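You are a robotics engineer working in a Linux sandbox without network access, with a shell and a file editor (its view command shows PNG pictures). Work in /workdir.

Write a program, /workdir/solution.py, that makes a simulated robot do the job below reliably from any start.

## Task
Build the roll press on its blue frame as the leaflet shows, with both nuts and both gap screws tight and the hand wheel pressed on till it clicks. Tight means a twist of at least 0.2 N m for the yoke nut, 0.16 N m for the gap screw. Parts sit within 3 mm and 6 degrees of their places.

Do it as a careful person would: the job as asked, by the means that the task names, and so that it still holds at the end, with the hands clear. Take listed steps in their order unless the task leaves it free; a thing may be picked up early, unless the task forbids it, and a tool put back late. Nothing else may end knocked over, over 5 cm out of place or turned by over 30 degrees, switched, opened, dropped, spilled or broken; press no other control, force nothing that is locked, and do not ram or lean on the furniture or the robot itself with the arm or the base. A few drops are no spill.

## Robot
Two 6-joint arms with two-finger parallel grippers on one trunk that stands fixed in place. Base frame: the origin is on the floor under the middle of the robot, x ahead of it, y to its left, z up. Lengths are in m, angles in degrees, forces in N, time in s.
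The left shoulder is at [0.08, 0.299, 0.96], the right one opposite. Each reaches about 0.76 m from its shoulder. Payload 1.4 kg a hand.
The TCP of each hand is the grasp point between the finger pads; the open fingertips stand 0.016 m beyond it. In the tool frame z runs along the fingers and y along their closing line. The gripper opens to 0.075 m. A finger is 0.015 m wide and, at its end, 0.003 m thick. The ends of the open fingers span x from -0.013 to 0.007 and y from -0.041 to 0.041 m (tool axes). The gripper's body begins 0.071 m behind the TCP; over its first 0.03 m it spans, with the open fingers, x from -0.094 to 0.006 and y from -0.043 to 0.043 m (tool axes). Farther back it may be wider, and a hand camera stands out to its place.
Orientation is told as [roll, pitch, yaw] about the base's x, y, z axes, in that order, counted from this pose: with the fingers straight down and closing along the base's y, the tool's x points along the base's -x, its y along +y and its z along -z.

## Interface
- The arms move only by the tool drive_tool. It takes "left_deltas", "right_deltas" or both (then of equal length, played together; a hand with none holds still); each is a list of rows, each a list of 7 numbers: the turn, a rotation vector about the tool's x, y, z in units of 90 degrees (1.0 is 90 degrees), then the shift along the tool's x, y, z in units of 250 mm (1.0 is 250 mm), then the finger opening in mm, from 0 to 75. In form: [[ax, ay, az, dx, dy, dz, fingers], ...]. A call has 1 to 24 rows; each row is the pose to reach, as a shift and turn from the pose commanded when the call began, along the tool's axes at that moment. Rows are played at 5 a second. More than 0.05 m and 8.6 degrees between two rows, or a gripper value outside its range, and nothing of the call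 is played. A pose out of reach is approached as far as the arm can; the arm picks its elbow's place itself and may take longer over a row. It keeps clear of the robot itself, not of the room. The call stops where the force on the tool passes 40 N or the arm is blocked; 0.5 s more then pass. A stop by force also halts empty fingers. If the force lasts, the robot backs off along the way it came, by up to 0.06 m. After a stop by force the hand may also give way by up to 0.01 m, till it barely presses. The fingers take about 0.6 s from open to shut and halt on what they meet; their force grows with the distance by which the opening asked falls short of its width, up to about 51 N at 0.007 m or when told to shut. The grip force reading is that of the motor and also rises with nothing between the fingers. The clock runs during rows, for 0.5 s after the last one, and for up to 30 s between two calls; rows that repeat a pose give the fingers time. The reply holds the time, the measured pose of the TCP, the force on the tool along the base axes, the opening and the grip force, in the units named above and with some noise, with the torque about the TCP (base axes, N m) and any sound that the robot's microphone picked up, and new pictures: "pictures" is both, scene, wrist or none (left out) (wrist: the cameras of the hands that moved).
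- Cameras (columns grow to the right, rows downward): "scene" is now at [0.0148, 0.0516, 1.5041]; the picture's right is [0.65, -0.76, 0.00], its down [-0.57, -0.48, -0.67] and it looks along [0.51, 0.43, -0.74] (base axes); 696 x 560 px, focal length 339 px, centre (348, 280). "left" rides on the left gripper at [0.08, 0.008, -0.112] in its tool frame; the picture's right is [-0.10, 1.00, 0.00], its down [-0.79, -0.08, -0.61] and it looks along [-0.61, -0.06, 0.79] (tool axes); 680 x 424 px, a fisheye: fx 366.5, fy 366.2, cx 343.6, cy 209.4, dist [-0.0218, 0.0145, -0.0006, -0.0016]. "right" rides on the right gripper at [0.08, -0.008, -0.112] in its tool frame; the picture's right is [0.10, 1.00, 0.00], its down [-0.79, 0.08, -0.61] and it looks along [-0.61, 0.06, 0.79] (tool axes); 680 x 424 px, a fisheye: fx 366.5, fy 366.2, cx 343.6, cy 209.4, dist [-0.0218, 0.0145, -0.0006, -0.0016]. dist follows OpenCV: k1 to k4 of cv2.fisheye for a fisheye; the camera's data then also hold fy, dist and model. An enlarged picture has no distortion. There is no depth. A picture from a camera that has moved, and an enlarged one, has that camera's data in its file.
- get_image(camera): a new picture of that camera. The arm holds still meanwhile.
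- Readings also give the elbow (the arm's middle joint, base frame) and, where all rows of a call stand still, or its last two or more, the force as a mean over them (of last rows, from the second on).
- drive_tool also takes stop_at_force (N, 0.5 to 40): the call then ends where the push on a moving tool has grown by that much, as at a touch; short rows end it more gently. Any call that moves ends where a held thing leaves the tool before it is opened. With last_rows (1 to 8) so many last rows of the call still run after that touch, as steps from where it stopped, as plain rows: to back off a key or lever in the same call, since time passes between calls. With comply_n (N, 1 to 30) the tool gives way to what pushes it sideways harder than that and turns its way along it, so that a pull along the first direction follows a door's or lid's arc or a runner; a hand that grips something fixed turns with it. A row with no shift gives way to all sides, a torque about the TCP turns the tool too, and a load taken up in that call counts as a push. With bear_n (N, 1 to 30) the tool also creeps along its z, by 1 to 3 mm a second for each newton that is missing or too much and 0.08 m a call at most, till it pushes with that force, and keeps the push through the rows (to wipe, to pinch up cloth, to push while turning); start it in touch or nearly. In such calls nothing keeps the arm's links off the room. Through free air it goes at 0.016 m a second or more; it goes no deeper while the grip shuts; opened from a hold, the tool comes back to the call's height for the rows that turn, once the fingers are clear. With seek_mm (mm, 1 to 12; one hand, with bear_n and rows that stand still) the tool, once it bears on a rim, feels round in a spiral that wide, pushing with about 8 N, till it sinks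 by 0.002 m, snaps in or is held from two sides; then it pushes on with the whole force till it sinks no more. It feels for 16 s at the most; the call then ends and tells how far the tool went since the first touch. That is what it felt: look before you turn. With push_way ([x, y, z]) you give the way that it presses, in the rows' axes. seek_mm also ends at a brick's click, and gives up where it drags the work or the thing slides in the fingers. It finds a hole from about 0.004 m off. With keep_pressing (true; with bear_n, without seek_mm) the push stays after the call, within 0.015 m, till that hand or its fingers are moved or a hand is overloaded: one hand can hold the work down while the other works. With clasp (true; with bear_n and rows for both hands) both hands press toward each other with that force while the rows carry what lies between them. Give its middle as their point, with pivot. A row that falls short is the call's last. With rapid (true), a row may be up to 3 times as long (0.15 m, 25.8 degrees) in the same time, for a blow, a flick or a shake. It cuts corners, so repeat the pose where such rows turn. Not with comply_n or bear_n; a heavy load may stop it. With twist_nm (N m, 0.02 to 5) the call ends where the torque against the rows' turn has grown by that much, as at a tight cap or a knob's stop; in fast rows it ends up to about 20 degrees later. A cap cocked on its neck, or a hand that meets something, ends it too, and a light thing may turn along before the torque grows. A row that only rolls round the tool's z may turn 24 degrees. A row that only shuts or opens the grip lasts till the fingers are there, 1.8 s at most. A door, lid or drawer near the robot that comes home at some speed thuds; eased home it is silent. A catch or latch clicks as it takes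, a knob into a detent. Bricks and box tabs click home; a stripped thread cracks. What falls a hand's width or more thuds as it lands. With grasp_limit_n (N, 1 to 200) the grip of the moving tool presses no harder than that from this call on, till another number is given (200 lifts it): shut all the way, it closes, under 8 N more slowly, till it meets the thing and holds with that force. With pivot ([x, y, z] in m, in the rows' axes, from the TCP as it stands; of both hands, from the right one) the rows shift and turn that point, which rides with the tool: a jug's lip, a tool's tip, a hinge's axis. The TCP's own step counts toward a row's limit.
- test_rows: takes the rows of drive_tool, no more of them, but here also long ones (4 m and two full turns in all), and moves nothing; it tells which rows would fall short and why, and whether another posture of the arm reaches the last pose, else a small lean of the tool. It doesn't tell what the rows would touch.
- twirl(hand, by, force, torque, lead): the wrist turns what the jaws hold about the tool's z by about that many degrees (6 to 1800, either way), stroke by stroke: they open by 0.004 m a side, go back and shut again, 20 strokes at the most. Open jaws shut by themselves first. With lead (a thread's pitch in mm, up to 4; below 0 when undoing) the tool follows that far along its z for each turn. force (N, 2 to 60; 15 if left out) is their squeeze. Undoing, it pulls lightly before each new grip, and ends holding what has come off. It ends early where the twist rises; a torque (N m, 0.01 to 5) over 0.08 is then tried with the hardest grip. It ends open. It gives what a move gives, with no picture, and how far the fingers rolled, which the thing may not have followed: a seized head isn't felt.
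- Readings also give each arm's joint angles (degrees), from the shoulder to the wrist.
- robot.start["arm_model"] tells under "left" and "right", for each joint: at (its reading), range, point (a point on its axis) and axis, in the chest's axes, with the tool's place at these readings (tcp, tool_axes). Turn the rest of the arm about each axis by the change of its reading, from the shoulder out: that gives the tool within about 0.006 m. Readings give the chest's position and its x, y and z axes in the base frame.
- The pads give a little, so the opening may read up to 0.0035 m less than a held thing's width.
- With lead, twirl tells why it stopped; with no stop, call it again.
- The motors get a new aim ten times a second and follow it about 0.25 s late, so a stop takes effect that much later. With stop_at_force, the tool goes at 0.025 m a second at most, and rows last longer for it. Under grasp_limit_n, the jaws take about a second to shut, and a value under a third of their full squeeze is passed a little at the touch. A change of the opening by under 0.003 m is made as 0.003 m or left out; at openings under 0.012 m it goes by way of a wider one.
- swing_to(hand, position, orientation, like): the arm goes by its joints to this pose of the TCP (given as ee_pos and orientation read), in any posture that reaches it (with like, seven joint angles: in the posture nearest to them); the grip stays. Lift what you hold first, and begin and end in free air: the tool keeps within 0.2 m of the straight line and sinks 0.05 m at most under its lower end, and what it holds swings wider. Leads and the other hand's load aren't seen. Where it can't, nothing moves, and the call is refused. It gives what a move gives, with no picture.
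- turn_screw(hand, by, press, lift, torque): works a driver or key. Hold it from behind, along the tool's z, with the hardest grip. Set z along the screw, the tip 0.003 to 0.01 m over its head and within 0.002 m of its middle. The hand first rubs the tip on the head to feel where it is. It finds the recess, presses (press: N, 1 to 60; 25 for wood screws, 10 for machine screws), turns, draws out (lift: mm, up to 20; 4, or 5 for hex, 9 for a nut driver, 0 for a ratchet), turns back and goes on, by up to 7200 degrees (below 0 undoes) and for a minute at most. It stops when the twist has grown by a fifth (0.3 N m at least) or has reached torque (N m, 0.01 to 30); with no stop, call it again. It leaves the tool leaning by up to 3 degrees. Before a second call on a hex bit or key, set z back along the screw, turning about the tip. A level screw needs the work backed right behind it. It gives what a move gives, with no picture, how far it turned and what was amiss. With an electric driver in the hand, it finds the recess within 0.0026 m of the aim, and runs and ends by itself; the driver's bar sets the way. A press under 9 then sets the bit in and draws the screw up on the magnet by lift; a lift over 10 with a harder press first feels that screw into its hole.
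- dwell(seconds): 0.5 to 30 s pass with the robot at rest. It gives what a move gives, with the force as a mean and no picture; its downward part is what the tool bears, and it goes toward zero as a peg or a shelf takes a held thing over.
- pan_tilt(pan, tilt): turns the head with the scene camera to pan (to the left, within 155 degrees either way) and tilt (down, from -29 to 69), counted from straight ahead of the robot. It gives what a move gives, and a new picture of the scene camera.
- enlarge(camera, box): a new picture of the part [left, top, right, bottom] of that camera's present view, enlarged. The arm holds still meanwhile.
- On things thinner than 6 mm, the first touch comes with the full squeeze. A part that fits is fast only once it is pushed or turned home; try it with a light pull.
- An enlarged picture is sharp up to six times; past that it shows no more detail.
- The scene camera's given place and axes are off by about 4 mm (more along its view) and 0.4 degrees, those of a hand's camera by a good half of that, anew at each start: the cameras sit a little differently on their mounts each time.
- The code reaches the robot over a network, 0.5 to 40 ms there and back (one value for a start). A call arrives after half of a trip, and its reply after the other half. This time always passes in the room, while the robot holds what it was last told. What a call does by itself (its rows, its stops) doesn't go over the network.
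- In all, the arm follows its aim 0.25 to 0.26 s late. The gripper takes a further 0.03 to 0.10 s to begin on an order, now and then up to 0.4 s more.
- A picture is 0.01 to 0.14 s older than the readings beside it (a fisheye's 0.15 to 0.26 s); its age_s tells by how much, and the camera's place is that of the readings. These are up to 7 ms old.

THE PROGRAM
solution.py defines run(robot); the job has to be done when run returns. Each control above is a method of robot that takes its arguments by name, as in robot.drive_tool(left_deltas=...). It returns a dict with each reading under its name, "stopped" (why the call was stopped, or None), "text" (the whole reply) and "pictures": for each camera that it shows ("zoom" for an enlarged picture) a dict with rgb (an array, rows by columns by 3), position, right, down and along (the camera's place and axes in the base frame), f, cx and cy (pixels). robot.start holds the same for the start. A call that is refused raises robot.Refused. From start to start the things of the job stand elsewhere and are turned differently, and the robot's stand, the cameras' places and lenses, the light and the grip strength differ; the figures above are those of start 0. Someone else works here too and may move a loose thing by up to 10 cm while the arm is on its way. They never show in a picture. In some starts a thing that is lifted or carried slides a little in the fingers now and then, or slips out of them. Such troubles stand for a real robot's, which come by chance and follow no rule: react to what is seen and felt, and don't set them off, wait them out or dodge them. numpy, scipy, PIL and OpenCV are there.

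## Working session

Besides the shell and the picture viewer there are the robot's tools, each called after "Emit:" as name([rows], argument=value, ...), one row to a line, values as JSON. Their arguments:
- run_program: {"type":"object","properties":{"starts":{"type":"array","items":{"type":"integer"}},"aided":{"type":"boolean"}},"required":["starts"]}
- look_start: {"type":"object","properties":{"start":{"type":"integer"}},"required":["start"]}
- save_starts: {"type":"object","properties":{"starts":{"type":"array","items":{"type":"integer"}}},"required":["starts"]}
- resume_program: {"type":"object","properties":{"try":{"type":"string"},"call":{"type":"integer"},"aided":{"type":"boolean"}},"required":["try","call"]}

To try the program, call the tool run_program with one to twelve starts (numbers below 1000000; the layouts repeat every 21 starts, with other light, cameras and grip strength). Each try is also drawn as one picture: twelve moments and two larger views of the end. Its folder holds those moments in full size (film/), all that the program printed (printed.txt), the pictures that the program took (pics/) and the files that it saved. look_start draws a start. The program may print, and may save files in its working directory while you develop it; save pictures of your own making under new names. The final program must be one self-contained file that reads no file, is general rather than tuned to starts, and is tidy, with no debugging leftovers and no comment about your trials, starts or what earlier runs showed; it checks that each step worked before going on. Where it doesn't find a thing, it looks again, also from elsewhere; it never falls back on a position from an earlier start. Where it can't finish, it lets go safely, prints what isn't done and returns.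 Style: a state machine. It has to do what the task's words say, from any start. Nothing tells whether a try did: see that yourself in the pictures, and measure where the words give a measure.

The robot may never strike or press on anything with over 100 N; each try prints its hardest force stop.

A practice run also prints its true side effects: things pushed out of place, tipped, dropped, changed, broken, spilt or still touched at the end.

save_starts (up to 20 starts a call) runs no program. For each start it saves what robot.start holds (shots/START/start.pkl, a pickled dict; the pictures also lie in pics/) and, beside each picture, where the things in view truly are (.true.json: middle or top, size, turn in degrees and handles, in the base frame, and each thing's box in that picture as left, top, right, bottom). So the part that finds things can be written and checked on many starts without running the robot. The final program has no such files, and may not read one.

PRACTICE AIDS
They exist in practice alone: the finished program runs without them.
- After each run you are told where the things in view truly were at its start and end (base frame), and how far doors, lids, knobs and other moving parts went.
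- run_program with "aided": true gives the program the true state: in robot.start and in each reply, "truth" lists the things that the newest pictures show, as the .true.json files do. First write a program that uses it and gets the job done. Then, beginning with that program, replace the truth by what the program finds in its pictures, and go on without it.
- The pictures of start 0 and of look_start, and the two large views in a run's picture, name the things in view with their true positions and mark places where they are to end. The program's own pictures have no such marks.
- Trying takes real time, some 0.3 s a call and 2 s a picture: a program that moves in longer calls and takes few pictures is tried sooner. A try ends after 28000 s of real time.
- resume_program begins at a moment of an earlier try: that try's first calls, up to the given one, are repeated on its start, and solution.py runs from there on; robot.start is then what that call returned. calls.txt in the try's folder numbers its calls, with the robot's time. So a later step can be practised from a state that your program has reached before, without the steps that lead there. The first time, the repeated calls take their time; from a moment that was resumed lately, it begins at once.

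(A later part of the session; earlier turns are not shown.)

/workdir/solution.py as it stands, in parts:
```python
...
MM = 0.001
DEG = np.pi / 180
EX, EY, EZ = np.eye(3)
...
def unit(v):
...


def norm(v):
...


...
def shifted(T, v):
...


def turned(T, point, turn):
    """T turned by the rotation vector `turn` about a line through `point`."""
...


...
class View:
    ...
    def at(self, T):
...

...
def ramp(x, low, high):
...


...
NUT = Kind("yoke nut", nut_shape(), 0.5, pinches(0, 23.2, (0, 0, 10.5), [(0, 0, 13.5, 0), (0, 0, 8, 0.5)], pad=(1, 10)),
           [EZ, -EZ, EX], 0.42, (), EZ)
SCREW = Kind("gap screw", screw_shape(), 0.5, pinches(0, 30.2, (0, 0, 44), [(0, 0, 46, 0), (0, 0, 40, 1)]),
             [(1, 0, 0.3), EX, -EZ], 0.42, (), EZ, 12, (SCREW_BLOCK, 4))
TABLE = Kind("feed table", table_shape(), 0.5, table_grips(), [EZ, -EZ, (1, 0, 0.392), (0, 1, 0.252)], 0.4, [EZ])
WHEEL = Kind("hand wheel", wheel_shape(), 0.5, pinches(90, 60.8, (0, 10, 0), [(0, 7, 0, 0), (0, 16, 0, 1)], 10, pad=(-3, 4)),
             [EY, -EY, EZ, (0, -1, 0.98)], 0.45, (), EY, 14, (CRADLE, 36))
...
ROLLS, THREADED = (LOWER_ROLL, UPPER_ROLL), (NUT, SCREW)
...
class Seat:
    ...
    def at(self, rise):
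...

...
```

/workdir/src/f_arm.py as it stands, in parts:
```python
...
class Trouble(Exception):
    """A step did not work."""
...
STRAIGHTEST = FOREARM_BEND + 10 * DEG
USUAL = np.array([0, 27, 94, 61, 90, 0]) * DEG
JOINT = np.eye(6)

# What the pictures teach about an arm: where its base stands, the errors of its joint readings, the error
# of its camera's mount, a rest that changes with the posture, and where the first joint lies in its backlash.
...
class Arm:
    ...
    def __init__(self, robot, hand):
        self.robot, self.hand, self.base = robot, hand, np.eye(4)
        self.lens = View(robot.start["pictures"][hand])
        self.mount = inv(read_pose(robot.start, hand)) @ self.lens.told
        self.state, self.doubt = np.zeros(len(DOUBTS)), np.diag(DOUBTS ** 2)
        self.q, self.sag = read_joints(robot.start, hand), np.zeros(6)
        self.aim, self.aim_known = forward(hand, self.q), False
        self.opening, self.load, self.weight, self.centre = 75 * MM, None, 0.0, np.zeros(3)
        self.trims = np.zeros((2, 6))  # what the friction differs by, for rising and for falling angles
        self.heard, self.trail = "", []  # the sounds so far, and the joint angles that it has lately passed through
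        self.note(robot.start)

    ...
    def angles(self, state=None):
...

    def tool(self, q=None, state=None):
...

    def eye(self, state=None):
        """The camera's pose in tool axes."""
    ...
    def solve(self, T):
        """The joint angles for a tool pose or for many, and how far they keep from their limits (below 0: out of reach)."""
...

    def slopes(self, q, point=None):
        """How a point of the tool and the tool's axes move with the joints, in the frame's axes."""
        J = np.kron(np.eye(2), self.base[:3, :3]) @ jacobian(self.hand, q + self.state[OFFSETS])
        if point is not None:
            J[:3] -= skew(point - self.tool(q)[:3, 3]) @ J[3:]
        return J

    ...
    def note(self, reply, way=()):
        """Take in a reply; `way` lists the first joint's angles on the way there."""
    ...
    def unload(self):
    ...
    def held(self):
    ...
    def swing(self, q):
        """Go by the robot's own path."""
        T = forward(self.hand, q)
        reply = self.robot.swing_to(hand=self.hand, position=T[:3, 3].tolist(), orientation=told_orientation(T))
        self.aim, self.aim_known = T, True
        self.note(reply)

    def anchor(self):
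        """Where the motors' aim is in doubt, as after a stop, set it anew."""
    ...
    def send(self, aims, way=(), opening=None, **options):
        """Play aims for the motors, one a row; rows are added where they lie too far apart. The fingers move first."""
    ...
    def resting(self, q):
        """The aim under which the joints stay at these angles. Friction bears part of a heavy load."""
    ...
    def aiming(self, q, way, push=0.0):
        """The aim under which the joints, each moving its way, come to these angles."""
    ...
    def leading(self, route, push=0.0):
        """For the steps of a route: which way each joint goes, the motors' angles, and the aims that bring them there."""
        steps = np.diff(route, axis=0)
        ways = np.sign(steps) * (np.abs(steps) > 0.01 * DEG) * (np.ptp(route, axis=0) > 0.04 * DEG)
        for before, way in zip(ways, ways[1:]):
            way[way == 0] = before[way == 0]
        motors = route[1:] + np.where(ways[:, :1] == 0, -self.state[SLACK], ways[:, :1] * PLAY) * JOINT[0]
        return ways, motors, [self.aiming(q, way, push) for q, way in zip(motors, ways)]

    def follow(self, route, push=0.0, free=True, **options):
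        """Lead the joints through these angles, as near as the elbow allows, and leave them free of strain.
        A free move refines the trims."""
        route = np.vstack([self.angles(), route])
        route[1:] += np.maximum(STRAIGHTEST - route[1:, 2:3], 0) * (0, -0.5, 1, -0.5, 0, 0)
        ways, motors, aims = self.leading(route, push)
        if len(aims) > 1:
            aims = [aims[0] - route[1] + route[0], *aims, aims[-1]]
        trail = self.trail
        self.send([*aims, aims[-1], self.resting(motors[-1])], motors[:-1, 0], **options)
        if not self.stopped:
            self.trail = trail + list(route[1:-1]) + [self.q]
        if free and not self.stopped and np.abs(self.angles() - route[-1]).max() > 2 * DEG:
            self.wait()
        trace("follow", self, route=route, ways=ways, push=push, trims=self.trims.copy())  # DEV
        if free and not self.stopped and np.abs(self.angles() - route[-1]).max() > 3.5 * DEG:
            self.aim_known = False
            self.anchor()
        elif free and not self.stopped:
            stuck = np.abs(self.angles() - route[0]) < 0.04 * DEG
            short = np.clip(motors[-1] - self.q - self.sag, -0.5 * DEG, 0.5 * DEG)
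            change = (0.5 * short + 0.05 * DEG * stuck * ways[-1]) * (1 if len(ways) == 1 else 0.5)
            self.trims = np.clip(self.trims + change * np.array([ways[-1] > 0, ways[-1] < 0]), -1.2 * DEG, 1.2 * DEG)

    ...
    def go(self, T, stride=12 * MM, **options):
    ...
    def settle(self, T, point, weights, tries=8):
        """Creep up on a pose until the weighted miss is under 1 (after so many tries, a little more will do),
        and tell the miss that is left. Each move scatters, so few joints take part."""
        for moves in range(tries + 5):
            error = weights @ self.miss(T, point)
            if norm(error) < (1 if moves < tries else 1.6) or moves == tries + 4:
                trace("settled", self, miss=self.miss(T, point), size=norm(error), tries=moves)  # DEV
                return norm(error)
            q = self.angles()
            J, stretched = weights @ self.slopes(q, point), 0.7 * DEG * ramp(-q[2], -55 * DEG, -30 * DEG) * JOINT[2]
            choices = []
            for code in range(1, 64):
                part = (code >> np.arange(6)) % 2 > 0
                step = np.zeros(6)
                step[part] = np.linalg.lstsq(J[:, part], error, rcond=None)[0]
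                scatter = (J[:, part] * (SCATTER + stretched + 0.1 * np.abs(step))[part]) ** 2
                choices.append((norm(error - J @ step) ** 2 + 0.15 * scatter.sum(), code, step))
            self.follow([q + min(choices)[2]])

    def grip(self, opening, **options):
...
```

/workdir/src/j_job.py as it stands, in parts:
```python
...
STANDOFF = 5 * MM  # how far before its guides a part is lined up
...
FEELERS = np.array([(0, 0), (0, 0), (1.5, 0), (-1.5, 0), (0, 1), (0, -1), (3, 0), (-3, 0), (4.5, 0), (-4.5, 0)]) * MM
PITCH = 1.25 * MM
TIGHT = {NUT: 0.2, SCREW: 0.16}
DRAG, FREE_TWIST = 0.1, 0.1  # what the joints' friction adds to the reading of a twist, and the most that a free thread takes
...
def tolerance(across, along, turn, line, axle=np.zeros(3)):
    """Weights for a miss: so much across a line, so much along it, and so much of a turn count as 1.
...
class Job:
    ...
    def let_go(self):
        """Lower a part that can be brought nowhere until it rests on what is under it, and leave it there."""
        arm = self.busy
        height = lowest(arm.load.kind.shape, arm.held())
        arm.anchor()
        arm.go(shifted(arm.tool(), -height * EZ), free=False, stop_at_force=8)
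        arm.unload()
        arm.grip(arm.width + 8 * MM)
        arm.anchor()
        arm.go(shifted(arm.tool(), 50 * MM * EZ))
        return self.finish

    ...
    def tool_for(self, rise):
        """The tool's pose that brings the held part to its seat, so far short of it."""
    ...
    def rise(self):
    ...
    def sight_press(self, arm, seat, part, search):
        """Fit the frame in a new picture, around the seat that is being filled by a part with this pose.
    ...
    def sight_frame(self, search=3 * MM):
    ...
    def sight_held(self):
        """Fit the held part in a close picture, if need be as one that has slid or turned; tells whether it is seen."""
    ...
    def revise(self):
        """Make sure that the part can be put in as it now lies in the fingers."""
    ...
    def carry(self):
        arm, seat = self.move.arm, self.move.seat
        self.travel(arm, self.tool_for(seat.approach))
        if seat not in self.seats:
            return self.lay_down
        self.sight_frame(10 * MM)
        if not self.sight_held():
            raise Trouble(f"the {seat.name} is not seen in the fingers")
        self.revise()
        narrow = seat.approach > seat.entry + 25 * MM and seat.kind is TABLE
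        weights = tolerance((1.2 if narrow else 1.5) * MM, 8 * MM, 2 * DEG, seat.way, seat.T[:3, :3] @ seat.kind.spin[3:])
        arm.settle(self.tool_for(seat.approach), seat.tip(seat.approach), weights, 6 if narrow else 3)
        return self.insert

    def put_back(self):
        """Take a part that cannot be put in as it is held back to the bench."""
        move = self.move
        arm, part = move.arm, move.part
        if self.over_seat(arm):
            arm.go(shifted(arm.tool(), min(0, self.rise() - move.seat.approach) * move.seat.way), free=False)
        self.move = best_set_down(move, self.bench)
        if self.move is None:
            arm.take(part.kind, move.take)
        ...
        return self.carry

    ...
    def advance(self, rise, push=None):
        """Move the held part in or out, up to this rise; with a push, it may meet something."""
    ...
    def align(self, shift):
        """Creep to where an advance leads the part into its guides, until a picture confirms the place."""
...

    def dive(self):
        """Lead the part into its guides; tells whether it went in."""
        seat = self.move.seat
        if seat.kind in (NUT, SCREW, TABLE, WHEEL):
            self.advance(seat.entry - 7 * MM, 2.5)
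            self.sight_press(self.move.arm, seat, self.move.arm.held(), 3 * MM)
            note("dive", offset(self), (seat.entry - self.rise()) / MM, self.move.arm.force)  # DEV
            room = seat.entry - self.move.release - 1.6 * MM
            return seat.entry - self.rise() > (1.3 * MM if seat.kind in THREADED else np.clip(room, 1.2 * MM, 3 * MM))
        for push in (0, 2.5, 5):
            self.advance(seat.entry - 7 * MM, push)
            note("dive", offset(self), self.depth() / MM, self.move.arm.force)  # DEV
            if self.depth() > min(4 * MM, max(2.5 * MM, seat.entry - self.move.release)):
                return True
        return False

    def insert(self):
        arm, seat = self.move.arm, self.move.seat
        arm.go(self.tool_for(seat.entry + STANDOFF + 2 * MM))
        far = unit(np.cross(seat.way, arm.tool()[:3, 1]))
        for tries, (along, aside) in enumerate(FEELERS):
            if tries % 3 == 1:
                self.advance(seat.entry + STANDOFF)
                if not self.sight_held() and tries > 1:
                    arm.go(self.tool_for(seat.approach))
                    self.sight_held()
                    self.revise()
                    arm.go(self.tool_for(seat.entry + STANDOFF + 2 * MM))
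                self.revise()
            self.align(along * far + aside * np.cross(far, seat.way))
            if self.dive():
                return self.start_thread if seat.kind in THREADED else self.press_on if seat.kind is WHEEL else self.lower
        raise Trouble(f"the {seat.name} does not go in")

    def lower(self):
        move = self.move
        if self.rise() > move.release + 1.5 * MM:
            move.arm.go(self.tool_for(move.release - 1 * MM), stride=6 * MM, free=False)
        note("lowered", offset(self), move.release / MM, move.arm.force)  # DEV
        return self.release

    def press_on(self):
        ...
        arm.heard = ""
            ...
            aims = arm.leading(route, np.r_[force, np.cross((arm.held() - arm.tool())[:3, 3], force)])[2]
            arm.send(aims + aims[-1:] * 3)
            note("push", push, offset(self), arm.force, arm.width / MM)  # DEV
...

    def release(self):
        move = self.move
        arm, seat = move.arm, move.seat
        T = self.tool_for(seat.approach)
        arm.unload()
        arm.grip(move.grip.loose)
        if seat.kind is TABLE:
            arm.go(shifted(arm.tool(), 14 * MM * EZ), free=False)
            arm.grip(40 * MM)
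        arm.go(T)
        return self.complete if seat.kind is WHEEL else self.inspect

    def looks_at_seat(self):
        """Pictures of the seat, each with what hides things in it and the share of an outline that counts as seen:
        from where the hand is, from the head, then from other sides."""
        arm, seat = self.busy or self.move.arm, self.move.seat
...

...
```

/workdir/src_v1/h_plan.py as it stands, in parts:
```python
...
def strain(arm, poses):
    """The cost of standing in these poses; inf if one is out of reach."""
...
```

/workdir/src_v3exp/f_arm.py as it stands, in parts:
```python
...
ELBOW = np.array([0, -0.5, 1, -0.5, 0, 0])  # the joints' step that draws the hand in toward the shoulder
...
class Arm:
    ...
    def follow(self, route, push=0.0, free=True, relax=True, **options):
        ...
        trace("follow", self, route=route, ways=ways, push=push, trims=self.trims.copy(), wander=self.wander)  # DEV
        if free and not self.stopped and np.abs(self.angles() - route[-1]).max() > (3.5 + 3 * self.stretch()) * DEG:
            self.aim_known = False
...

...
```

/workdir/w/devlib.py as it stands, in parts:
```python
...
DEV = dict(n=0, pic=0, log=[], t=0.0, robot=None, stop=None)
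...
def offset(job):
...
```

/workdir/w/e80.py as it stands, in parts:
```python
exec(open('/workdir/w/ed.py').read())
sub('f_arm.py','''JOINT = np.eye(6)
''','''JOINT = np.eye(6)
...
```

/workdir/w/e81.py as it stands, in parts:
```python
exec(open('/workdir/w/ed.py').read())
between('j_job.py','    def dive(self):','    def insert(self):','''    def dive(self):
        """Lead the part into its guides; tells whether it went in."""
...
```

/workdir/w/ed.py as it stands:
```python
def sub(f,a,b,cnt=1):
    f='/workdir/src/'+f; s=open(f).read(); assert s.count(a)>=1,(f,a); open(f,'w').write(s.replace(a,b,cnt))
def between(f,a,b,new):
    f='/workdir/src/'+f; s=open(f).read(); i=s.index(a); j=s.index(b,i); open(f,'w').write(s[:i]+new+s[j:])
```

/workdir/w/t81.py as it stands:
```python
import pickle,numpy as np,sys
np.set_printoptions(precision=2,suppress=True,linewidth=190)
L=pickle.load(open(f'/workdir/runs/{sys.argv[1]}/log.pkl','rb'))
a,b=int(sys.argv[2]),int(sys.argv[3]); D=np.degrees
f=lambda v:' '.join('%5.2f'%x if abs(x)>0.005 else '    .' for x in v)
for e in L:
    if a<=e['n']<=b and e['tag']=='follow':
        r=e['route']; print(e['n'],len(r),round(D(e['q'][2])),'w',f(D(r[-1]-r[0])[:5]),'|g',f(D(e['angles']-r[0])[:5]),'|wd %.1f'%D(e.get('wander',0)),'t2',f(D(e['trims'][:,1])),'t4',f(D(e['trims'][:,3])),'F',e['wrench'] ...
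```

```bash
cd /workdir
cat > w/e1.py <<'EOF'
exec(open('/workdir/w/ed.py').read())
sub('f_arm.py',"JOINT = np.eye(6)\n","JOINT = np.eye(6)\nELBOW = np.array([0, -0.5, 1, -0.5, 0, 0])  # the joints' step that draws the hand in toward the shoulder\n")
sub('f_arm.py',"        self.heard, self.trail = ","        self.bend = self.q[2]  # the angle that the elbow was last led to\n        self.heard, self.trail = ")
sub('f_arm.py',"""        self.aim, self.aim_known = T, True
        self.note(reply)
""","""        self.aim, self.aim_known, self.bend = T, True, q[2]
        self.note(reply)
""")
sub('f_arm.py',"""    def slopes(self, q, point=None):""","""    def reaching(self, T, point):
        \"\"\"The joint angles for a tool pose that is leant outward about a point as far as the arm's reach requires.\"\"\"
        q, room = self.solve(np.array([turned(T, point, -lean * DEG * self.across()) for lean in np.arange(0, 2.5, 0.1)]))
        return q[np.argmax(np.r_[room[:-1], 1] > 0)]

    def across(self):
        \"\"\"The level direction at a right angle to the arm, to its left.\"\"\"
        return self.slopes(self.q)[3:, 1]

    def stretch(self):
        \"\"\"From 0 for a well bent elbow to 1 for a nearly straight one.\"\"\"
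        return float(ramp(-self.q[2], -55 * DEG, -30 * DEG))

    def slopes(self, q, point=None):""")
sub('f_arm.py',"""        return ways, motors, [self.aiming(q, way, push) for q, way in zip(motors, ways)]""",
"""        return ways, motors, np.array([self.aiming(*row) for row in zip(motors, ways, np.broadcast_to(push, ways.shape))])""")
between('f_arm.py',"    def follow(self","        if not self.stopped:\n            self.trail",'''    def follow(self, route, push=0.0, free=True, **options):
        """Lead the joints through these angles, as near as the elbow allows, and leave them free of strain.
        A free move refines the trims. A stretched elbow slips easily; where it is to rest, it keeps its aim."""
        route = np.vstack([self.angles(), route])
        route[1:] += np.maximum(STRAIGHTEST - route[1:, 2:3], 0) * ELBOW
        self.bend = route[-1, 2] if np.ptp(route[:, 2]) > 0 else self.bend
        slip = self.stretch() * np.clip(route[-1, 2] - self.bend, -2 * DEG, 2 * DEG) * JOINT[2]
        ways, motors, aims = self.leading(route, push)
        if len(aims) > 1:
            aims = [aims[0] - route[1] + route[0], *aims, aims[-1]]
        trail = self.trail
        self.send([*aims, aims[-1], self.resting(motors[-1])] - slip, motors[:-1, 0], **options)
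''')
sub('f_arm.py',"0.7 * DEG * ramp(-q[2], -55 * DEG, -30 * DEG) * JOINT[2]","0.7 * DEG * self.stretch() * JOINT[2]")
sub('f_arm.py',"np.abs(self.angles() - route[-1]).max() > 3.5 * DEG","np.abs(self.angles() - route[-1]).max() > (3.5 + 3 * self.stretch()) * DEG")
sub('j_job.py',"arm.send(aims + aims[-1:] * 3)","arm.send([*aims] + [aims[-1]] * 3)")
sub('j_job.py',"PITCH = 1.25 * MM\n","""# A table's way over its pins: how far beyond them, as seen from the shoulder, how high over them, and the push.
SWEEP = np.array([(-4, 10, 0), (-3.8, 6, 0), (-3.5, 2, 0), (-3.2, 0, 0.5), (-3, 0, 1.2)] + [(x, 0, 1.5) for x in np.arange(-2.5, 7, 0.75)])
PITCH = 1.25 * MM
""")
between('j_job.py',"        narrow = seat.approach >","    def put_back",'''        across = 1.2 * MM if seat.kind is TABLE else 1.5 * MM
        weights = tolerance(across, 8 * MM, 2 * DEG, seat.way, seat.T[:3, :3] @ seat.kind.spin[3:])
        if seat.kind is TABLE:
            return self.slide_on
        arm.settle(self.tool_for(seat.approach), seat.tip(seat.approach), weights, 3)
        return self.insert

''')
between('j_job.py',"        across = 1.2 * MM if seat","        arm.settle(self.tool_for(seat.approach), seat.tip",'''        if seat.kind is TABLE:
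            return self.slide_on
        weights = tolerance(1.5 * MM, 8 * MM, 2 * DEG, seat.way, seat.T[:3, :3] @ seat.kind.spin[3:])
''')
sub('j_job.py',"arm.go(shifted(arm.tool(), min(0, self.rise() - move.seat.approach) * move.seat.way), free=False)","arm.anchor()\n            arm.go(move.seat.at(move.seat.approach) @ move.give, free=False)")
between('j_job.py',"    def dive(self)","    def lower(self)",'''    def dive(self):
        """Lead the part into its guides; tells whether it went in."""
        arm, seat = self.move.arm, self.move.seat
        if seat.kind in (NUT, SCREW, WHEEL):
            self.advance(seat.entry - 7 * MM, 2.5)
            self.sight_press(arm, seat, arm.held(), 3 * MM)
            note("dive", offset(self), (seat.entry - self.rise()) / MM, self.move.arm.force)  # DEV
            return seat.entry - self.rise() > (3 if seat.kind is WHEEL else 1.3) * MM
        for push in (0, 2.5, 5):
            self.advance(seat.entry - 7 * MM, push)
            note("dive", offset(self), self.depth() / MM, self.move.arm.force)  # DEV
            if self.depth() > min(4 * MM, max(2.5 * MM, seat.entry - self.move.release)):
                return True
        return False

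    def feelers(self):
        """The shifts with which the part is tried in its guides, one after the other."""
        way = self.move.seat.way
        far = unit(np.cross(way, self.move.arm.tool()[:3, 1]))
        return FEELERS @ [far, np.cross(far, way)]

    def sight_anew(self):
        """Draw the part back to where it is well seen, and see how it lies in the fingers."""
        self.move.arm.go(self.tool_for(self.move.seat.approach))
        self.sight_held()
        self.revise()

    def insert(self):
        arm, seat = self.move.arm, self.move.seat
        arm.go(self.tool_for(seat.entry + STANDOFF + 2 * MM))
        for tries, shift in enumerate(self.feelers()):
            if tries % 3 == 1:
                self.advance(seat.entry + STANDOFF)
                if not self.sight_held() and tries > 1:
                    self.sight_anew()
                    arm.go(self.tool_for(seat.entry + STANDOFF + 2 * MM))
                self.revise()
            self.align(shift)
            if self.dive():
                return self.start_thread if seat.kind in THREADED else self.press_on if seat.kind is WHEEL else self.lower
        raise Trouble(f"the {seat.name} does not go in")

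    def line_up(self, rise, shift):
        """Creep sideways until a table at this rise is in line with the shoulder and its seat, and square to that."""
        arm, seat = self.move.arm, self.move.seat
        weights = tolerance(10 * MM, 0.5 * MM, 1 * DEG, arm.across(), arm.across())
        arm.settle(shifted(self.tool_for(rise), shift), seat.tip(rise) + shift, weights, 2)

    def sweep(self, shift):
        """Draw a table outward over the tops of its pins under a light push; tells whether it has sunk onto them.
        While shoulder, elbow and wrist all slide, even a stretched arm keeps close to its aim."""
        arm, seat = self.move.arm, self.move.seat
        out, tip = np.cross(arm.across(), EZ), seat.tip(seat.entry) + shift
        steps = shift + SWEEP[:, :2] @ [out, EZ] * MM
        route = np.array([arm.reaching(shifted(self.tool_for(seat.entry), step), tip) for step in steps])
        arm.anchor()
        arm.follow(np.linspace(arm.angles(), route[0], 3 + int(abs(self.rise() - seat.entry) / (12 * MM)))[1:])
        self.sight_frame()
        self.line_up(seat.entry + SWEEP[0, 1] * MM, steps[0] * (1, 1, 0))
        note("lined", offset(self), arm.q[2] / DEG)  # DEV
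        route = np.array([arm.reaching(shifted(self.tool_for(seat.entry), step), tip) for step in steps])
        route[:, [0, 4, 5]] = arm.angles()[[0, 4, 5]]
        pushes = SWEEP[1:, 2:] * np.r_[-EZ, np.cross(tip - arm.tool(route[-1])[:3, 3], -EZ)]
        for aims in np.split(arm.leading(route, pushes)[2], [11, 14]):
            arm.send([*aims, aims[-1]])
            note("  swept", offset(self), arm.q[2] / DEG, arm.force)  # DEV
            depth, beyond = seat.entry - self.rise(), (arm.held() - seat.T)[:3, 3] @ out - shift @ out
            if arm.stopped or depth > 3 * MM or beyond > 2.5 * MM:
                break
        self.sight_press(arm, seat, arm.held(), 3 * MM)
        note("dive", offset(self), (seat.entry - self.rise()) / MM, self.move.arm.force)  # DEV
        return seat.entry - self.rise() > 2 * MM and norm((arm.held() - seat.T)[:2, 3]) < 3.5 * MM

    def slide_on(self):
        """Put a table on its pins."""
        seat = self.move.seat
        for tries, shift in enumerate(self.feelers()):
            if tries % 4 == 3:
                self.sight_anew()
            if tries % 4 == 3 or tries == 0:
                self.line_up(seat.approach, np.zeros(3))
            if self.sweep(shift):
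                return self.release
        raise Trouble(f"the {seat.name} does not go on its pins")

''')
between('j_job.py',"    def release(self)","    def looks_at_seat",'''    def release(self):
        move = self.move
        arm, seat = move.arm, move.seat
        away, above = self.tool_for(seat.approach), self.tool_for(seat.entry + 7 * MM)
        arm.unload()
        arm.grip(move.grip.loose)
        if seat.kind is TABLE:
            for _ in range(4):
                if (above - arm.tool())[2, 3] > 6 * MM:
                    arm.go(above, free=False)
            arm.grip(40 * MM if (above - arm.tool())[2, 3] < 6 * MM else move.grip.loose)
        arm.go(away)
        return self.complete if seat.kind is WHEEL else self.inspect

''')
EOF
python3 w/e1.py; sed -n 90,130p w/devlib.py; cat > w/x63.py <<'EOF'
def EXPERIMENT(job):
    arm, seat = job.move.arm, job.move.seat
    arm.bend = arm.q[2]
    for i in range(10):
        n = DEV["n"]
        try:
            ok = job.sweep(np.zeros(3))
            print(i, DEV["n"] - n, "J3 %.0f" % (arm.q[2] / DEG), offset(job).round(1), "%.1f" % ((seat.entry - job.rise()) / MM), ok, bool(arm.stopped))
        except Trouble as t: print(i, t)
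    job.sight_anew()
EOF
ls runs/045_start234/ | grep -E "c12[0-9][0-9]"; ls runs/045_start223/ | grep -E "c08[89][0-9]"; grep -n "RESUME" solution.py | tail -3
```

```text
            job = converted(job)
            fresh = Job(type("R", (), dict(start=pickle.load(open("/workdir/shots/1/start.pkl", "rb")))))
            for k, v in fresh.__dict__.items(): job.__dict__.setdefault(k, v)
            for a in job.arms:
                for k, v in fresh.hands[0].__dict__.items(): a.__dict__.setdefault(k, np.copy(v) if isinstance(v, np.ndarray) else v)
            if EXPERIMENT: EXPERIMENT(job)
            else: job.run(getattr(job, RESUME_STATE or name))
        else:
            job = Job(DEV["robot"]); job.run(job.begin)
    except SystemExit: pass
    except Exception:
        note(traceback.format_exc()); print(traceback.format_exc()[-600:])
    pickle.dump(DEV["log"], open("log.pkl", "wb"))
    return True
RESUME = RESUME_STATE = STOP = EXPERIMENT = None
def snap(job, arm=None, at=None, r=0.05, tag=""):
    """Save close pictures of a spot from the scene camera and the hand camera."""
    at = job.move.seat.at(job.move.seat.entry)[:3, 3] if at is None else np.asarray(at, float)
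    job.wide.rgb = np.zeros((560, 696, 3), np.uint8) if job.wide.rgb is None else job.wide.rgb
    v = enlarged(job.robot, job.wide, around(at, r, (-r, r)))
    if v is not None: cv2.imwrite(f"s{DEV['n']:04d}_scene{tag}.jpg", v.rgb[:, :, ::-1])
    if arm is not None:
        v = arm.look(around(at, 0.6 * r, (-0.6 * r, 0.6 * r)), 70); cv2.imwrite(f"s{DEV['n']:04d}_hand{tag}.jpg", v.rgb[::-1, ::-1, ::-1])
def brief(r):
    return " | ".join(l for l in r["text"].splitlines() if not l.startswith(("left_", "right_", "t:", "chest", "head ")))[:500]

def offset(job):
    T, seat = job.move.arm.held(), job.move.seat
    return pose_step(seat.T, T @ inv(seat.kind.own_turn(seat.T[:3, :3].T @ T[:3, :3]))) / UNITS
def keep_views(views):
    out = []
    for view in views:
        if view is not None:
            v = view.at(view.T); v.rgb = cv2.imencode(".jpg", view.rgb, [cv2.IMWRITE_JPEG_QUALITY, 96, cv2.IMWRITE_JPEG_SAMPLING_FACTOR, cv2.IMWRITE_JPEG_SAMPLING_FACTOR_444])[1]; v.cache = {}; out.append(v)
    with open(f"v{DEV['n']:04d}.pkl", "wb") as f: Saver(f).dump(out)
c1208_tighten.ck
c1220_choose.ck
c1220_complete.ck
c1220_pick.ck
c1230_carry.ck
c1236_insert.ck
c0887_carry.ck
c0895_insert.ck
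2641:            else: job.run(getattr(job, RESUME_STATE or name))
2649:RESUME = RESUME_STATE = STOP = EXPERIMENT = None
2671:RESUME='/workdir/runs/045_start234/c1236_insert.ck'
```

```bash
cd /workdir; python3 - <<'EOF'
exec(open('/workdir/w/ed.py').read())
sub('j_job.py',"[(-4, 10, 0), (-3.8, 6, 0), (-3.5, 2, 0), (-3.2, 0, 0.5), (-3, 0, 1.2)] + [(x, 0, 1.5) for x in np.arange(-2.5, 7, 0.75)]","[(-3, 10, 0), (-3.5, 6, 0), (-3.5, 2, 0), (-3.2, 0, 0.5), (-2.8, 0, 1.2)] + [(x, 0, 1.5) for x in np.arange(-2.25, 7, 0.75)]")
EOF
python3 w/build.py resume=045_start234:1236 x=w/x63.py
```

```text
/workdir/runs/045_start234/c1236_insert.ck
```

Emit:
resume_program(try="045_start234", call=1236)

```text
start 234: the program ran to its end; ended at 2674 s after 138 calls; force stops 0; side effects: cal table0 is still touched; cal screw1 is still touched; picture: runs/055_start234/film.png
truly, at the start (base frame, m): lower roll middle [0.436, 0.344, 0.771], turned -9.0 degrees; long-ended upper roll middle [0.505, 0.322, 0.771], turned -9.0 degrees; press yoke middle [0.701, 0.244, 0.746], turned -97.0 degrees; half bearing middle [0.445, 0.138, 0.749], turned -90.0 degrees; double bearing middle [0.4, -0.058, 0.757], turned -110.0 degrees; half bearing middle [0.454, -0.197, 0.749], turned -65.0 degrees; feed table middle [0.653, -0.219, 0.758], turned -114.0 degrees; half bearing middle [0.43, 0.073, 0.749], turned -85.0 degrees; double bearing middle [0.407, -0.14, 0.757], turned -99.0 degrees; half bearing middle [0.449, -0.259, 0.749], turned -113.0 degrees; feed table middle [0.736, -0.34, 0.758], turned -52.0 degrees; yoke nut middle [0.56, -0.281, 0.749], turned -52.0 degrees; gap screw middle [0.568, -0.349, 0.77], turned -86.0 degrees; yoke nut middle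 [0.509, -0.273, 0.749], turned -79.0 degrees; gap screw middle [0.572, -0.408, 0.77], turned -86.0 degrees; hand wheel middle [0.564, -0.193, 0.776], turned 20.0 degrees
truly, at the end (base frame, m): lower roll middle [0.59, 0.015, 0.789], turned 180.0 degrees; long-ended upper roll middle [0.59, 0.003, 0.824], turned 0.0 degrees; press yoke middle [0.59, 0.009, 0.852], turned -90.0 degrees; half bearing middle [0.59, 0.076, 0.781], turned -90.0 degrees; double bearing middle [0.59, -0.057, 0.807], turned -90.0 degrees; half bearing middle [0.59, 0.076, 0.833], turned -90.0 degrees; half bearing middle [0.59, -0.056, 0.781], turned -90.0 degrees; double bearing middle [0.59, 0.076, 0.807], turned -90.0 degrees; half bearing middle [0.59, -0.056, 0.833], turned -90.0 degrees; feed table middle [0.736, -0.34, 0.758], turned -52.0 degrees; yoke nut middle [0.616, -0.056, 0.867], turned -27.0 degrees; gap screw middle [0.59, 0.075, 0.87], turned -31.0 degrees; yoke nut middle [0.564, 0.076, 0.867], turned -37.0 degrees; gap screw middle [0.59, -0.057, 0.87], turned -49.0 degrees; leaflet middle [0.923, 0.077, 0.873], turned -102.0 degrees; roll holder middle [0.471, 0.334, 0.756], turned -99.0 degrees
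0 10 J3 33 [ 2.8  2.8  3.2  0.4 -0.2  0. ] 6.4 False False
1 13 J3 31 [ 4.8  4.1  3.8  0.  -0.7 -0.2] 5.8 False False
2 15 J3 32 [ 3.5  4.9  2.6  0.4 -0.2  0.3] 7.0 False False
3 15 J3 31 [ 6.5  5.1  1.9  1.  -0.2  0.4] 7.7 False False
4 12 J3 33 [ 3.7  4.4  1.9  0.3 -0.3  0.2] 7.7 False False
5 13 J3 33 [ 1.4  5.2  9.2  0.4 -0.2 -0.2] 0.4 False False
6 14 J3 34 [ 4.5  3.4  1.4  0.4 -0.3  0.3] 8.2 False False
7 15 J3 34 [ 0.2  4.9  9.4  1.2  0.4 -0. ] 0.2 False False
8 15 J3 31 [ 3.1  5.3  8.8 -0.8 -0.7 -0.3] 0.8 False False
9 14 J3 34 [1.2 5.3 8.7 0.4 0.  0.7] 0.9 False False
```

```bash
cd /workdir; cut -c1-140 runs/055_start234/notes.txt | head -64
```

```text
[1239 2500s]   locate 0.42 [-0.34 -0.68  1.3  -0.12  0.17 -0.07] chi 4.3
[1243 2505s]   settled 3 1.12 [ 0.11 -0.5   5.6  -0.14  0.16 -0.05]
[1243 2505s] lined [-2.6  -1.08 14.    0.14 -0.35  0.05] 38.976
[1244 2508s]   swept [ 2.68  2.91  4.2   0.36 -0.23  0.05] 33.015 [-1.5 -0.8  1.3]
[1246 2510s]   locate 0.34 [-0.12 -0.    1.06 -0.01  0.01  0.01] chi 2.1
[1246 2510s] dive [ 2.83  2.82  3.22  0.35 -0.24  0.03] 6.378 [-2.57 -1.37  1.08]
[1249 2513s]   locate 0.52 [ 0.35  0.21  0.84 -0.07  0.07 -0.01] chi 2.5
[1255 2521s]   settled 6 1.52 [-5.6  -3.01 -7.58 -0.21  1.51 -0.15]
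[1255 2521s] lined [ 3.12  1.42 27.18  0.21 -1.69  0.15] 35.914
[1256 2524s]   swept [ 4.24  3.09  2.38 -0.07 -0.48 -0.24] 30.713 [2.7  1.01 0.9 ]
[1259 2526s]   locate 0.39 [ 0.1  -0.42 -0.16  0.02 -0.03  0.01] chi 0.2
[1259 2526s] dive [ 4.79  4.07  3.79  0.01 -0.65 -0.24] 5.81 [2.86 2.01 2.86]
[1263 2531s]   locate 0.47 [ 0.28 -0.26  0.58 -0.    0.02 -0.03] chi 0.8
[1271 2541s]   settled 6 6.58 [ 1.97 -2.6   6.45 -0.67  0.09 -0.49]
[1271 2541s] lined [-4.45  1.   13.15  0.67 -0.27  0.49] 41.278
[1272 2544s]   swept [ 3.57  4.73  2.15  0.41 -0.26  0.33] 32.4 [-1.7 -1.8 -1.4]
[1274 2545s]   locate 0.36 [-0.02 -0.33 -0.49 -0.02 -0.02 -0.01] chi 0.3
[1274 2545s] dive [ 3.52  4.93  2.65  0.4  -0.22  0.33] 6.954 [-1.72 -1.29 -0.11]
[1278 2550s]   locate 0.36 [ 0.25  0.24 -0.03 -0.    0.01  0.02] chi 0.1
[1286 2560s]   settled 6 1.95 [-0.27 -1.1   5.59 -1.16  0.31 -0.46]
[1286 2560s] lined [-2.22 -0.5  14.01  1.16 -0.49  0.46] 42.516
[1287 2563s]   swept [ 6.56  4.53  1.3   0.95 -0.21  0.39] 31.302 [-1.  -0.5  1.8]
[1289 2564s]   locate 0.34 [ 0.04 -0.54 -0.51 -0.   -0.02 -0.01] chi 0.4
[1289 2564s] dive [ 6.5   5.15  1.86  0.98 -0.18  0.44] 7.74 [-0.39 -0.65  1.68]
[1292 2568s]   locate 0.44 [ 0.51 -0.42  0.71 -0.01  0.06 -0.04] chi 1.3
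[1298 2575s]   settled 6 5.97 [ 2.52 -1.89  8.34 -0.32 -0.11 -0.59]
[1298 2575s] lined [-5.01  0.31 11.26  0.32 -0.07  0.59] 41.701
[1299 2578s]   swept [ 3.83  4.41  1.38  0.28 -0.37  0.2 ] 33.401 [-2.39 -2.41  1.7 ]
[1301 2580s]   locate 0.32 [-0.04 -0.05 -0.64 -0.03 -0.   -0.01] chi 0.6
[1301 2580s] dive [ 3.71  4.44  1.88  0.31 -0.34  0.17] 7.722 [-2.14 -1.56  1.49]
[1304 2584s]   locate 0.52 [ 0.84 -0.34  0.75 -0.02  0.04 -0.06] chi 1.8
[1311 2592s]   settled 6 8.12 [ 1.57 -3.8   1.78 -0.28 -0.03  0.22]
[1311 2592s] lined [-4.05  2.2  17.82  0.28 -0.15 -0.22] 37.997
[1312 2596s]   swept [ 1.34  5.85  6.61  0.34 -0.21 -0.22] 32.615 [-4.29 -2.81  3.  ]
[1314 2597s]   locate 0.45 [-0.05  0.76 -2.69 -0.08 -0.04  0.01] chi 10.2
[1314 2597s] dive [ 1.41  5.21  9.16  0.41 -0.16 -0.22] 0.445 [-4.07 -1.89  2.94]
[1317 2600s]   locate 0.32 [-0.98  0.21 -0.65 -0.02  0.    0.07] chi 1.9
[1325 2611s]   settled 6 2.56 [ 1.76 -0.31  6.56 -0.67  0.35 -0.42]
[1325 2611s] lined [-4.23 -1.3  13.04  0.67 -0.53  0.42] 44.404
[1326 2614s]   swept [ 4.25  3.41  2.76  0.39 -0.3   0.28] 34.183 [-2.1 -1.9  0.8]
[1328 2615s]   locate 0.3 [-0.17 -0.15  1.48 -0.03  0.03 -0.01] chi 2.3
[1328 2615s] dive [ 4.49  3.43  1.35  0.41 -0.33  0.28] 8.246 [-2.17 -1.25  1.43]
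[1331 2618s]   locate 0.49 [ 0.97  0.11  0.76 -0.02  0.05 -0.01] chi 2.1
[1340 2629s]   settled 6 11.41 [ 0.57 -6.3   0.33 -1.7  -0.43  0.1 ]
[1340 2629s] lined [-3.06  4.71 19.27  1.7   0.25 -0.1 ] 37.005
[1341 2632s]   swept [ 0.13  5.04  6.34  1.13  0.29 -0.01] 34.354 [-5.   -1.91  3.3 ]
[1343 2633s]   locate 0.52 [-0.16  0.17 -3.21 -0.02 -0.04  0.  ] chi 13.4
[1343 2633s] dive [ 0.22  4.94  9.4   1.15  0.35 -0.01] 0.207 [-4.43 -2.14  3.59]
[1346 2637s]   locate 0.49 [-0.    0.11  1.27  0.03 -0.01 -0.  ] chi 4.2
[1354 2647s]   settled 6 6.71 [ 3.82 -1.51  5.99  0.68  0.55  0.09]
[1354 2647s] lined [-6.29 -0.1  13.61 -0.68 -0.73 -0.09] 42.535
[1355 2650s]   swept [-0.84  3.15  7.49 -0.92 -0.4  -0.23] 34.765 [-4.2  -1.61  3.  ]
[1356 2651s]   swept [ 2.79  5.19  7.98 -0.79 -0.72 -0.27] 31.092 [-4.1  -1.91  2.4 ]
[1358 2652s]   locate 0.37 [ 0.13 -0.08 -0.73 -0.05 -0.03 -0.  ] chi 0.6
[1358 2652s] dive [ 3.1   5.33  8.76 -0.77 -0.74 -0.28] 0.844 [-4.07 -2.33  2.97]
[1362 2657s]   locate 0.41 [ 0.3  -0.78  1.95 -0.05  0.15 -0.07] chi 9.4
[1369 2666s]   settled 6 8.01 [ 2.5  -3.12  7.69 -0.45 -0.03 -0.73]
[1369 2666s] lined [-4.96  1.49 11.91  0.45 -0.15  0.73] 41.518
[1370 2669s]   swept [ 1.15  5.3   6.47  0.35 -0.    0.73] 33.698 [-2.99 -2.31  1.8 ]
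[1372 2670s]   locate 0.37 [ 0.05 -0.02 -2.32 -0.04 -0.05  0.  ] chi 7.6
[1372 2670s] dive [1.15 5.32 8.66 0.37 0.04 0.73] 0.943 [-3.15 -2.02  2.29]
```

```bash
cd /workdir; cut -c1-140 runs/055_start234/notes.txt | tail -5; grep -E "held|dive|plan rear" runs/045_start234/notes.txt | sed -n '/plan rear/,$p' | cut -c1-130 | head -24; ls runs/055_start234/ | tail -12; cat w/k.py
```

```text
[1369 2666s]   settled 6 8.01 [ 2.5  -3.12  7.69 -0.45 -0.03 -0.73]
[1369 2666s] lined [-4.96  1.49 11.91  0.45 -0.15  0.73] 41.518
[1370 2669s]   swept [ 1.15  5.3   6.47  0.35 -0.    0.73] 33.698 [-2.99 -2.31  1.8 ]
[1372 2670s]   locate 0.37 [ 0.05 -0.02 -2.32 -0.04 -0.05  0.  ] chi 7.6
[1372 2670s] dive [1.15 5.32 8.66 0.37 0.04 0.73] 0.943 [-3.15 -2.02  2.29]
[1220 2472s] plan rear feed table rear  (6.8, [('r', 212)], 17) [ 0.67 -0.29 -0.68] [ 0.73  0.   -0.68] 0.0
[1235 2494s] held 0.47 42 [ 0.39 -2.34  0.16  0.17 -0.69 -0.07]
[1266 2528s] dive [ 3.85  3.12 17.33  1.48 -1.71  0.58] -7.716 [-3.45 -2.49 -0.59]
[1319 2585s] dive [-2.31  0.06  9.66 -0.25 -1.86  0.52] -0.048 [2.19 1.37 0.08]
[1371 2641s] dive [ 1.2   0.44  9.32  0.42 -3.79  0.2 ] 0.322 [ 0.64  0.34 -1.04]
[1423 2697s] dive [-1.71  0.52  9.9   0.22 -3.87  0.89] -0.258 [ 1.27  0.85 -0.22]
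[1479 2758s] dive [-2.46  0.01  9.26 -0.   -2.53  0.29] 0.357 [-2.03 -1.45 -0.7 ]
[1522 2803s] dive [ 2.25  0.69 18.48 -0.15 -2.63 -0.2 ] -8.863 [-3.59 -2.46 -0.78]
[1573 2859s] dive [ 5.61  2.03 18.49  0.78 -4.51  0.11] -8.828 [-3.73 -2.59 -0.62]
[1578 2865s] held 0.33 47 [ 0.15 -1.92 -0.19  0.04  0.56 -0.01]
[1579 2865s] held 0.49 68 [ 6.81 -0.73  4.14  0.2  -9.34 -0.73]
[1585 2875s] held 0.69 121 [-7.3   2.99 -1.45  0.08  3.93  0.39]
[1592 2885s] plan rear feed table rear  (6.7, [('l', 212)], 34) [ 0.73  0.   -0.68] [ 0.73  0.   -0.68] 0.0
[1612 2921s] held 0.6 87 [ 1.16  0.01  0.03  0.35 -0.93 -0.68]
[1643 2954s] dive [ 0.3   0.12  0.2  -0.25 -0.59 -0.31] 9.401 [ 0.41 -0.15 -0.38]
[1713 3053s] held 0.81 119 [ 2.08 -0.18 -0.6  -0.42 -1.45 -0.03]
[1725 3065s] dive [-0.7  -0.36  9.5  -0.09  0.34  0.55] 0.103 [-0.4  -0.26 -0.39]
[1728 3068s] held 0.81 120 [-0.2  -0.02  0.01 -0.04 -0.01  0.03]
[1738 3077s] dive [ 1.36  0.43  2.39 -0.02  0.12  0.82] 7.213 [-0.47 -0.48 -0.79]
[1763 3113s] held 0.67 122 [-0.1  -0.24 -0.6   0.36 -0.1  -0.07]
[1775 3124s] dive [  0.03 -16.72  -0.9   -0.97  -0.     0.49] 3.781 [ 2.38 -0.35  0.74]
k1328_frame.pkl
k1331_frame.pkl
k1343_frame.pkl
k1346_frame.pkl
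k1358_frame.pkl
k1362_frame.pkl
k1372_frame.pkl
log.pkl
notes.txt
pics
printed.txt
solution.py
"""k.py cols scale RUN:n,n ...  -> draws kept fits (prior in red, fit in green)"""
exec(open('/workdir/w/dev.py').read())
cols,scale=int(sys.argv[1]),float(sys.argv[2]); ims=[]; names=[]
for a in sys.argv[3:]:
    run,ns=a.split(':')
    for n in ns.split(','):
        for f in sorted(glob.glob(f'/workdir/runs/{run}/k{int(n):04d}_*.pkl')):
            shape,T,info,v,bl,search,fit=loadkept(f)
            im=(255*(v.rgb/255)**.8).astype(np.uint8)[:,:,::-1].copy()
            for P,col in ((T,(0,0,255)),(fit.T,(0,255,0))):
                for q in seen_edges(shape,P,v,bl)[1]: cv2.circle(im,(int(q[0]*16),int(q[1]*16)),14,col,-1,cv2.LINE_AA,4)
            im=cv2.resize(im[::-1,::-1] if v.told[2,3]<1.4 else im,None,fx=scale*600/im.shape[0],fy=scale*600/im.shape[0],interpolation=cv2.INTER_AREA)
            cv2.putText(im,f"{run[-3:]} {os.path.basename(f)[1:-4]} {fit.share:.2f}",(3,14),0,.5,(0,255,255),1); ims.append(im)
h=max(i.shape[0] for i in ims); w=max(i.shape[1] for i in ims)
ims=[cv2.copyMakeBorder(i,0,h-i.shape[0],0,w-i.shape[1],0) for i in ims]; ims+=[ims[0]*0]*(-len(ims)%cols)
cv2.imwrite('/workdir/w/m1.png',np.vstack([np.hstack(ims[i:i+cols]) for i in range(0,len(ims),cols)]))
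```

```bash
cd /workdir; export OMP_NUM_THREADS=1; python3 w/k.py 2 1.1 045_start234:1235,1234,1233 055_start234:1246,1249; python3 w/t81.py 055_start234 1237 1272 | cut -c1-150; cat w/t88.py
```

```text
1238 6 37 w -0.20  2.80  1.15 -1.95 -0.92 |g -0.16  2.09  1.46 -4.08 -1.25 |wd 0.0 t2 -0.01 -0.42 t4  0.19  0.20 F [-1  0  0]
1240 2 37 w     .  0.44     .  2.02  0.56 |g     .  0.33 -0.58  0.51  0.12 |wd 0.0 t2  0.12 -0.42 t4  0.19  0.32 F [5 4 0]
1242 2 37 w     .  0.37     .  1.91  0.43 |g     . -0.27  0.61 -0.28 -0.04 |wd 0.0 t2  0.17 -0.42 t4  0.44  0.32 F [ 2  1 -1]
1243 2 39 w     .  0.35     .  1.79  0.46 |g     .  0.07  1.86  0.06  0.34 |wd 0.0 t2  0.42 -0.42 t4  0.69  0.32 F [-3 -3  0]
1247 3 38 w -0.03 -3.75  3.61  0.47  0.13 |g  0.02 -3.76  4.85 -1.35  0.07 |wd 0.0 t2  0.57 -0.42 t4  0.94  0.32 F [ 3  1 -3]
1250 2 38 w     . -0.63     .  0.95  0.27 |g     . -0.20  0.23 -0.17 -0.01 |wd 0.0 t2  0.57 -0.42 t4  1.06  0.32 F [ 5  3 -2]
1251 2 39 w     . -0.54     .  0.98  0.27 |g     . -0.72  1.08 -0.31 -0.48 |wd 0.0 t2  0.57 -0.63 t4  1.20  0.32 F [-2 -1 -6]
1252 2 39 w     . -0.33     .  0.58  0.80 |g     . -0.38  0.41 -0.39 -0.23 |wd 0.0 t2  0.57 -0.54 t4  1.20  0.32 F [-2 -2 -4]
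1253 2 38 w     .     .     .  0.49  1.01 |g     .  0.27 -0.99  0.29  0.48 |wd 0.0 t2  0.57 -0.52 t4  1.20  0.32 F [ 0  0 -2]
1254 2 37 w     .     .     .  1.14  0.52 |g  0.09 -0.32 -1.11  1.11  0.43 |wd 0.0 t2  0.57 -0.52 t4  1.20  0.32 F [-2  0 -1]
1255 2 36 w     .  0.91     .  0.64  0.34 |g  0.03  1.09 -1.38  0.40  0.43 |wd 0.0 t2  0.57 -0.52 t4  1.20  0.32 F [ 1  1 -1]
1260 3 35 w -0.23 -5.01  6.12 -0.60 -0.57 |g -0.12 -3.83  4.71 -0.84 -1.65 |wd 0.0 t2  0.48 -0.52 t4  1.20  0.32 F [5 3 0]
1264 2 36 w     . -0.86     .  0.53  1.28 |g     .  0.02 -0.56  0.70  0.01 |wd 0.0 t2  0.48 -0.64 t4  1.20  0.38 F [ 3  1 -7]
1265 2 37 w     . -0.61     .  0.19  1.24 |g     . -0.02  0.22 -0.34  0.07 |wd 0.0 t2  0.48 -0.94 t4  1.11  0.38 F [ 5  3 -2]
1266 2 37 w     . -0.70     .  0.39  1.17 |g     . -0.13  0.22 -0.07  0.05 |wd 0.0 t2  0.48 -1.20 t4  1.20  0.38 F [ 3  3 -3]
1268 2 40 w     . -0.68     .  0.31  1.12 |g     . -1.31  2.71 -1.88  0.05 |wd 0.0 t2  0.48 -1.20 t4  1.20  0.38 F [ 5  3 -3]
1270 2 42 w     . -0.63     .  0.38  1.04 |g     . -1.09  2.26 -1.41  0.03 |wd 0.0 t2  0.48 -0.95 t4  1.20  0.38 F [-2 -2 -6]
1271 2 41 w     . -0.58     .  0.22  0.98 |g     .  0.28 -0.51  0.09  0.01 |wd 0.0 t2  0.48 -0.72 t4  1.20  0.38 F [ 1  1 -3]
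exec(open('/workdir/w/dev.py').read())
def fshape(inner,outer,h=37.5):
    s=Shape(1.5)
    for i in (-1,1):
        for line,n2 in ((inner,np.array([-1.0,0,1])),(outer,np.array([-1.0,0,1]))):
            pts=np.array([(x,i*(h+y),z) for x,y,z in line],float)
            for a,b in zip(pts,pts[1:]):
                t=unit(b-a); view=unit(np.array([80,0,-112])-a); side=unit(np.cross(t,view))
                out=side*np.sign(side[1]*i)*(1 if line is outer else -1) if abs(side[1])>0.3 else side*np.sign(side[2])
                s.edge(a,b,unit(out+view),unit(out-view),0,'steel',FREE)
    s.box((-90,-89),(0,1),(-100,-99),'black',edges=False)
    return s.done()
def pics():
    for d in sorted(glob.glob('/workdir/shots/*/start.pkl'),key=lambda f:int(f.split('/')[-2])):
        st=pickle.load(open(d,'rb'))
        for hand in SIDE:
            v=View(st['pictures'][hand]); v.T=inv(read_pose(st,hand))@v.told
            yield d.split('/')[-2],hand,v,st[hand+'_grip_width']
LENSD=np.diag(DOUBTS[LENS]**2)
def fitf(shape,v,search=7*MM):
    info=np.linalg.inv(carried_over(inv(v.T),LENSD))
    return search_pose(shape,np.eye(4),info,v,[],search)
if __name__=='__main__' and len(sys.argv)>1:
    inner=[(-5,0,16),(-20,0.4,0),(-45,1.5,-25)]; outer=[(6.8,3,16),(6.8,7.5,0),(6.8,19.5,-38)]
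    sh=fshape(inner,outer); ims=[]
    for n,hand,v,w in list(pics())[:6]:
        f=fitf(sh,v); print(n,hand,w,round(f.share,2),pose_step(np.eye(4),f.T)/UNITS,v.T[:3,3]/MM)
        im=draw(v,[(sh,f.T)],scale=2.4)[int(130*2.4):,int(150*2.4):int(530*2.4)][::-1,::-1]; ims.append((255*(im/255)**.7).astype(np.uint8))
    cv2.imwrite('/workdir/w/m1.png',np.vstack([np.hstack(ims[:2]),np.hstack(ims[2:4])]))
```

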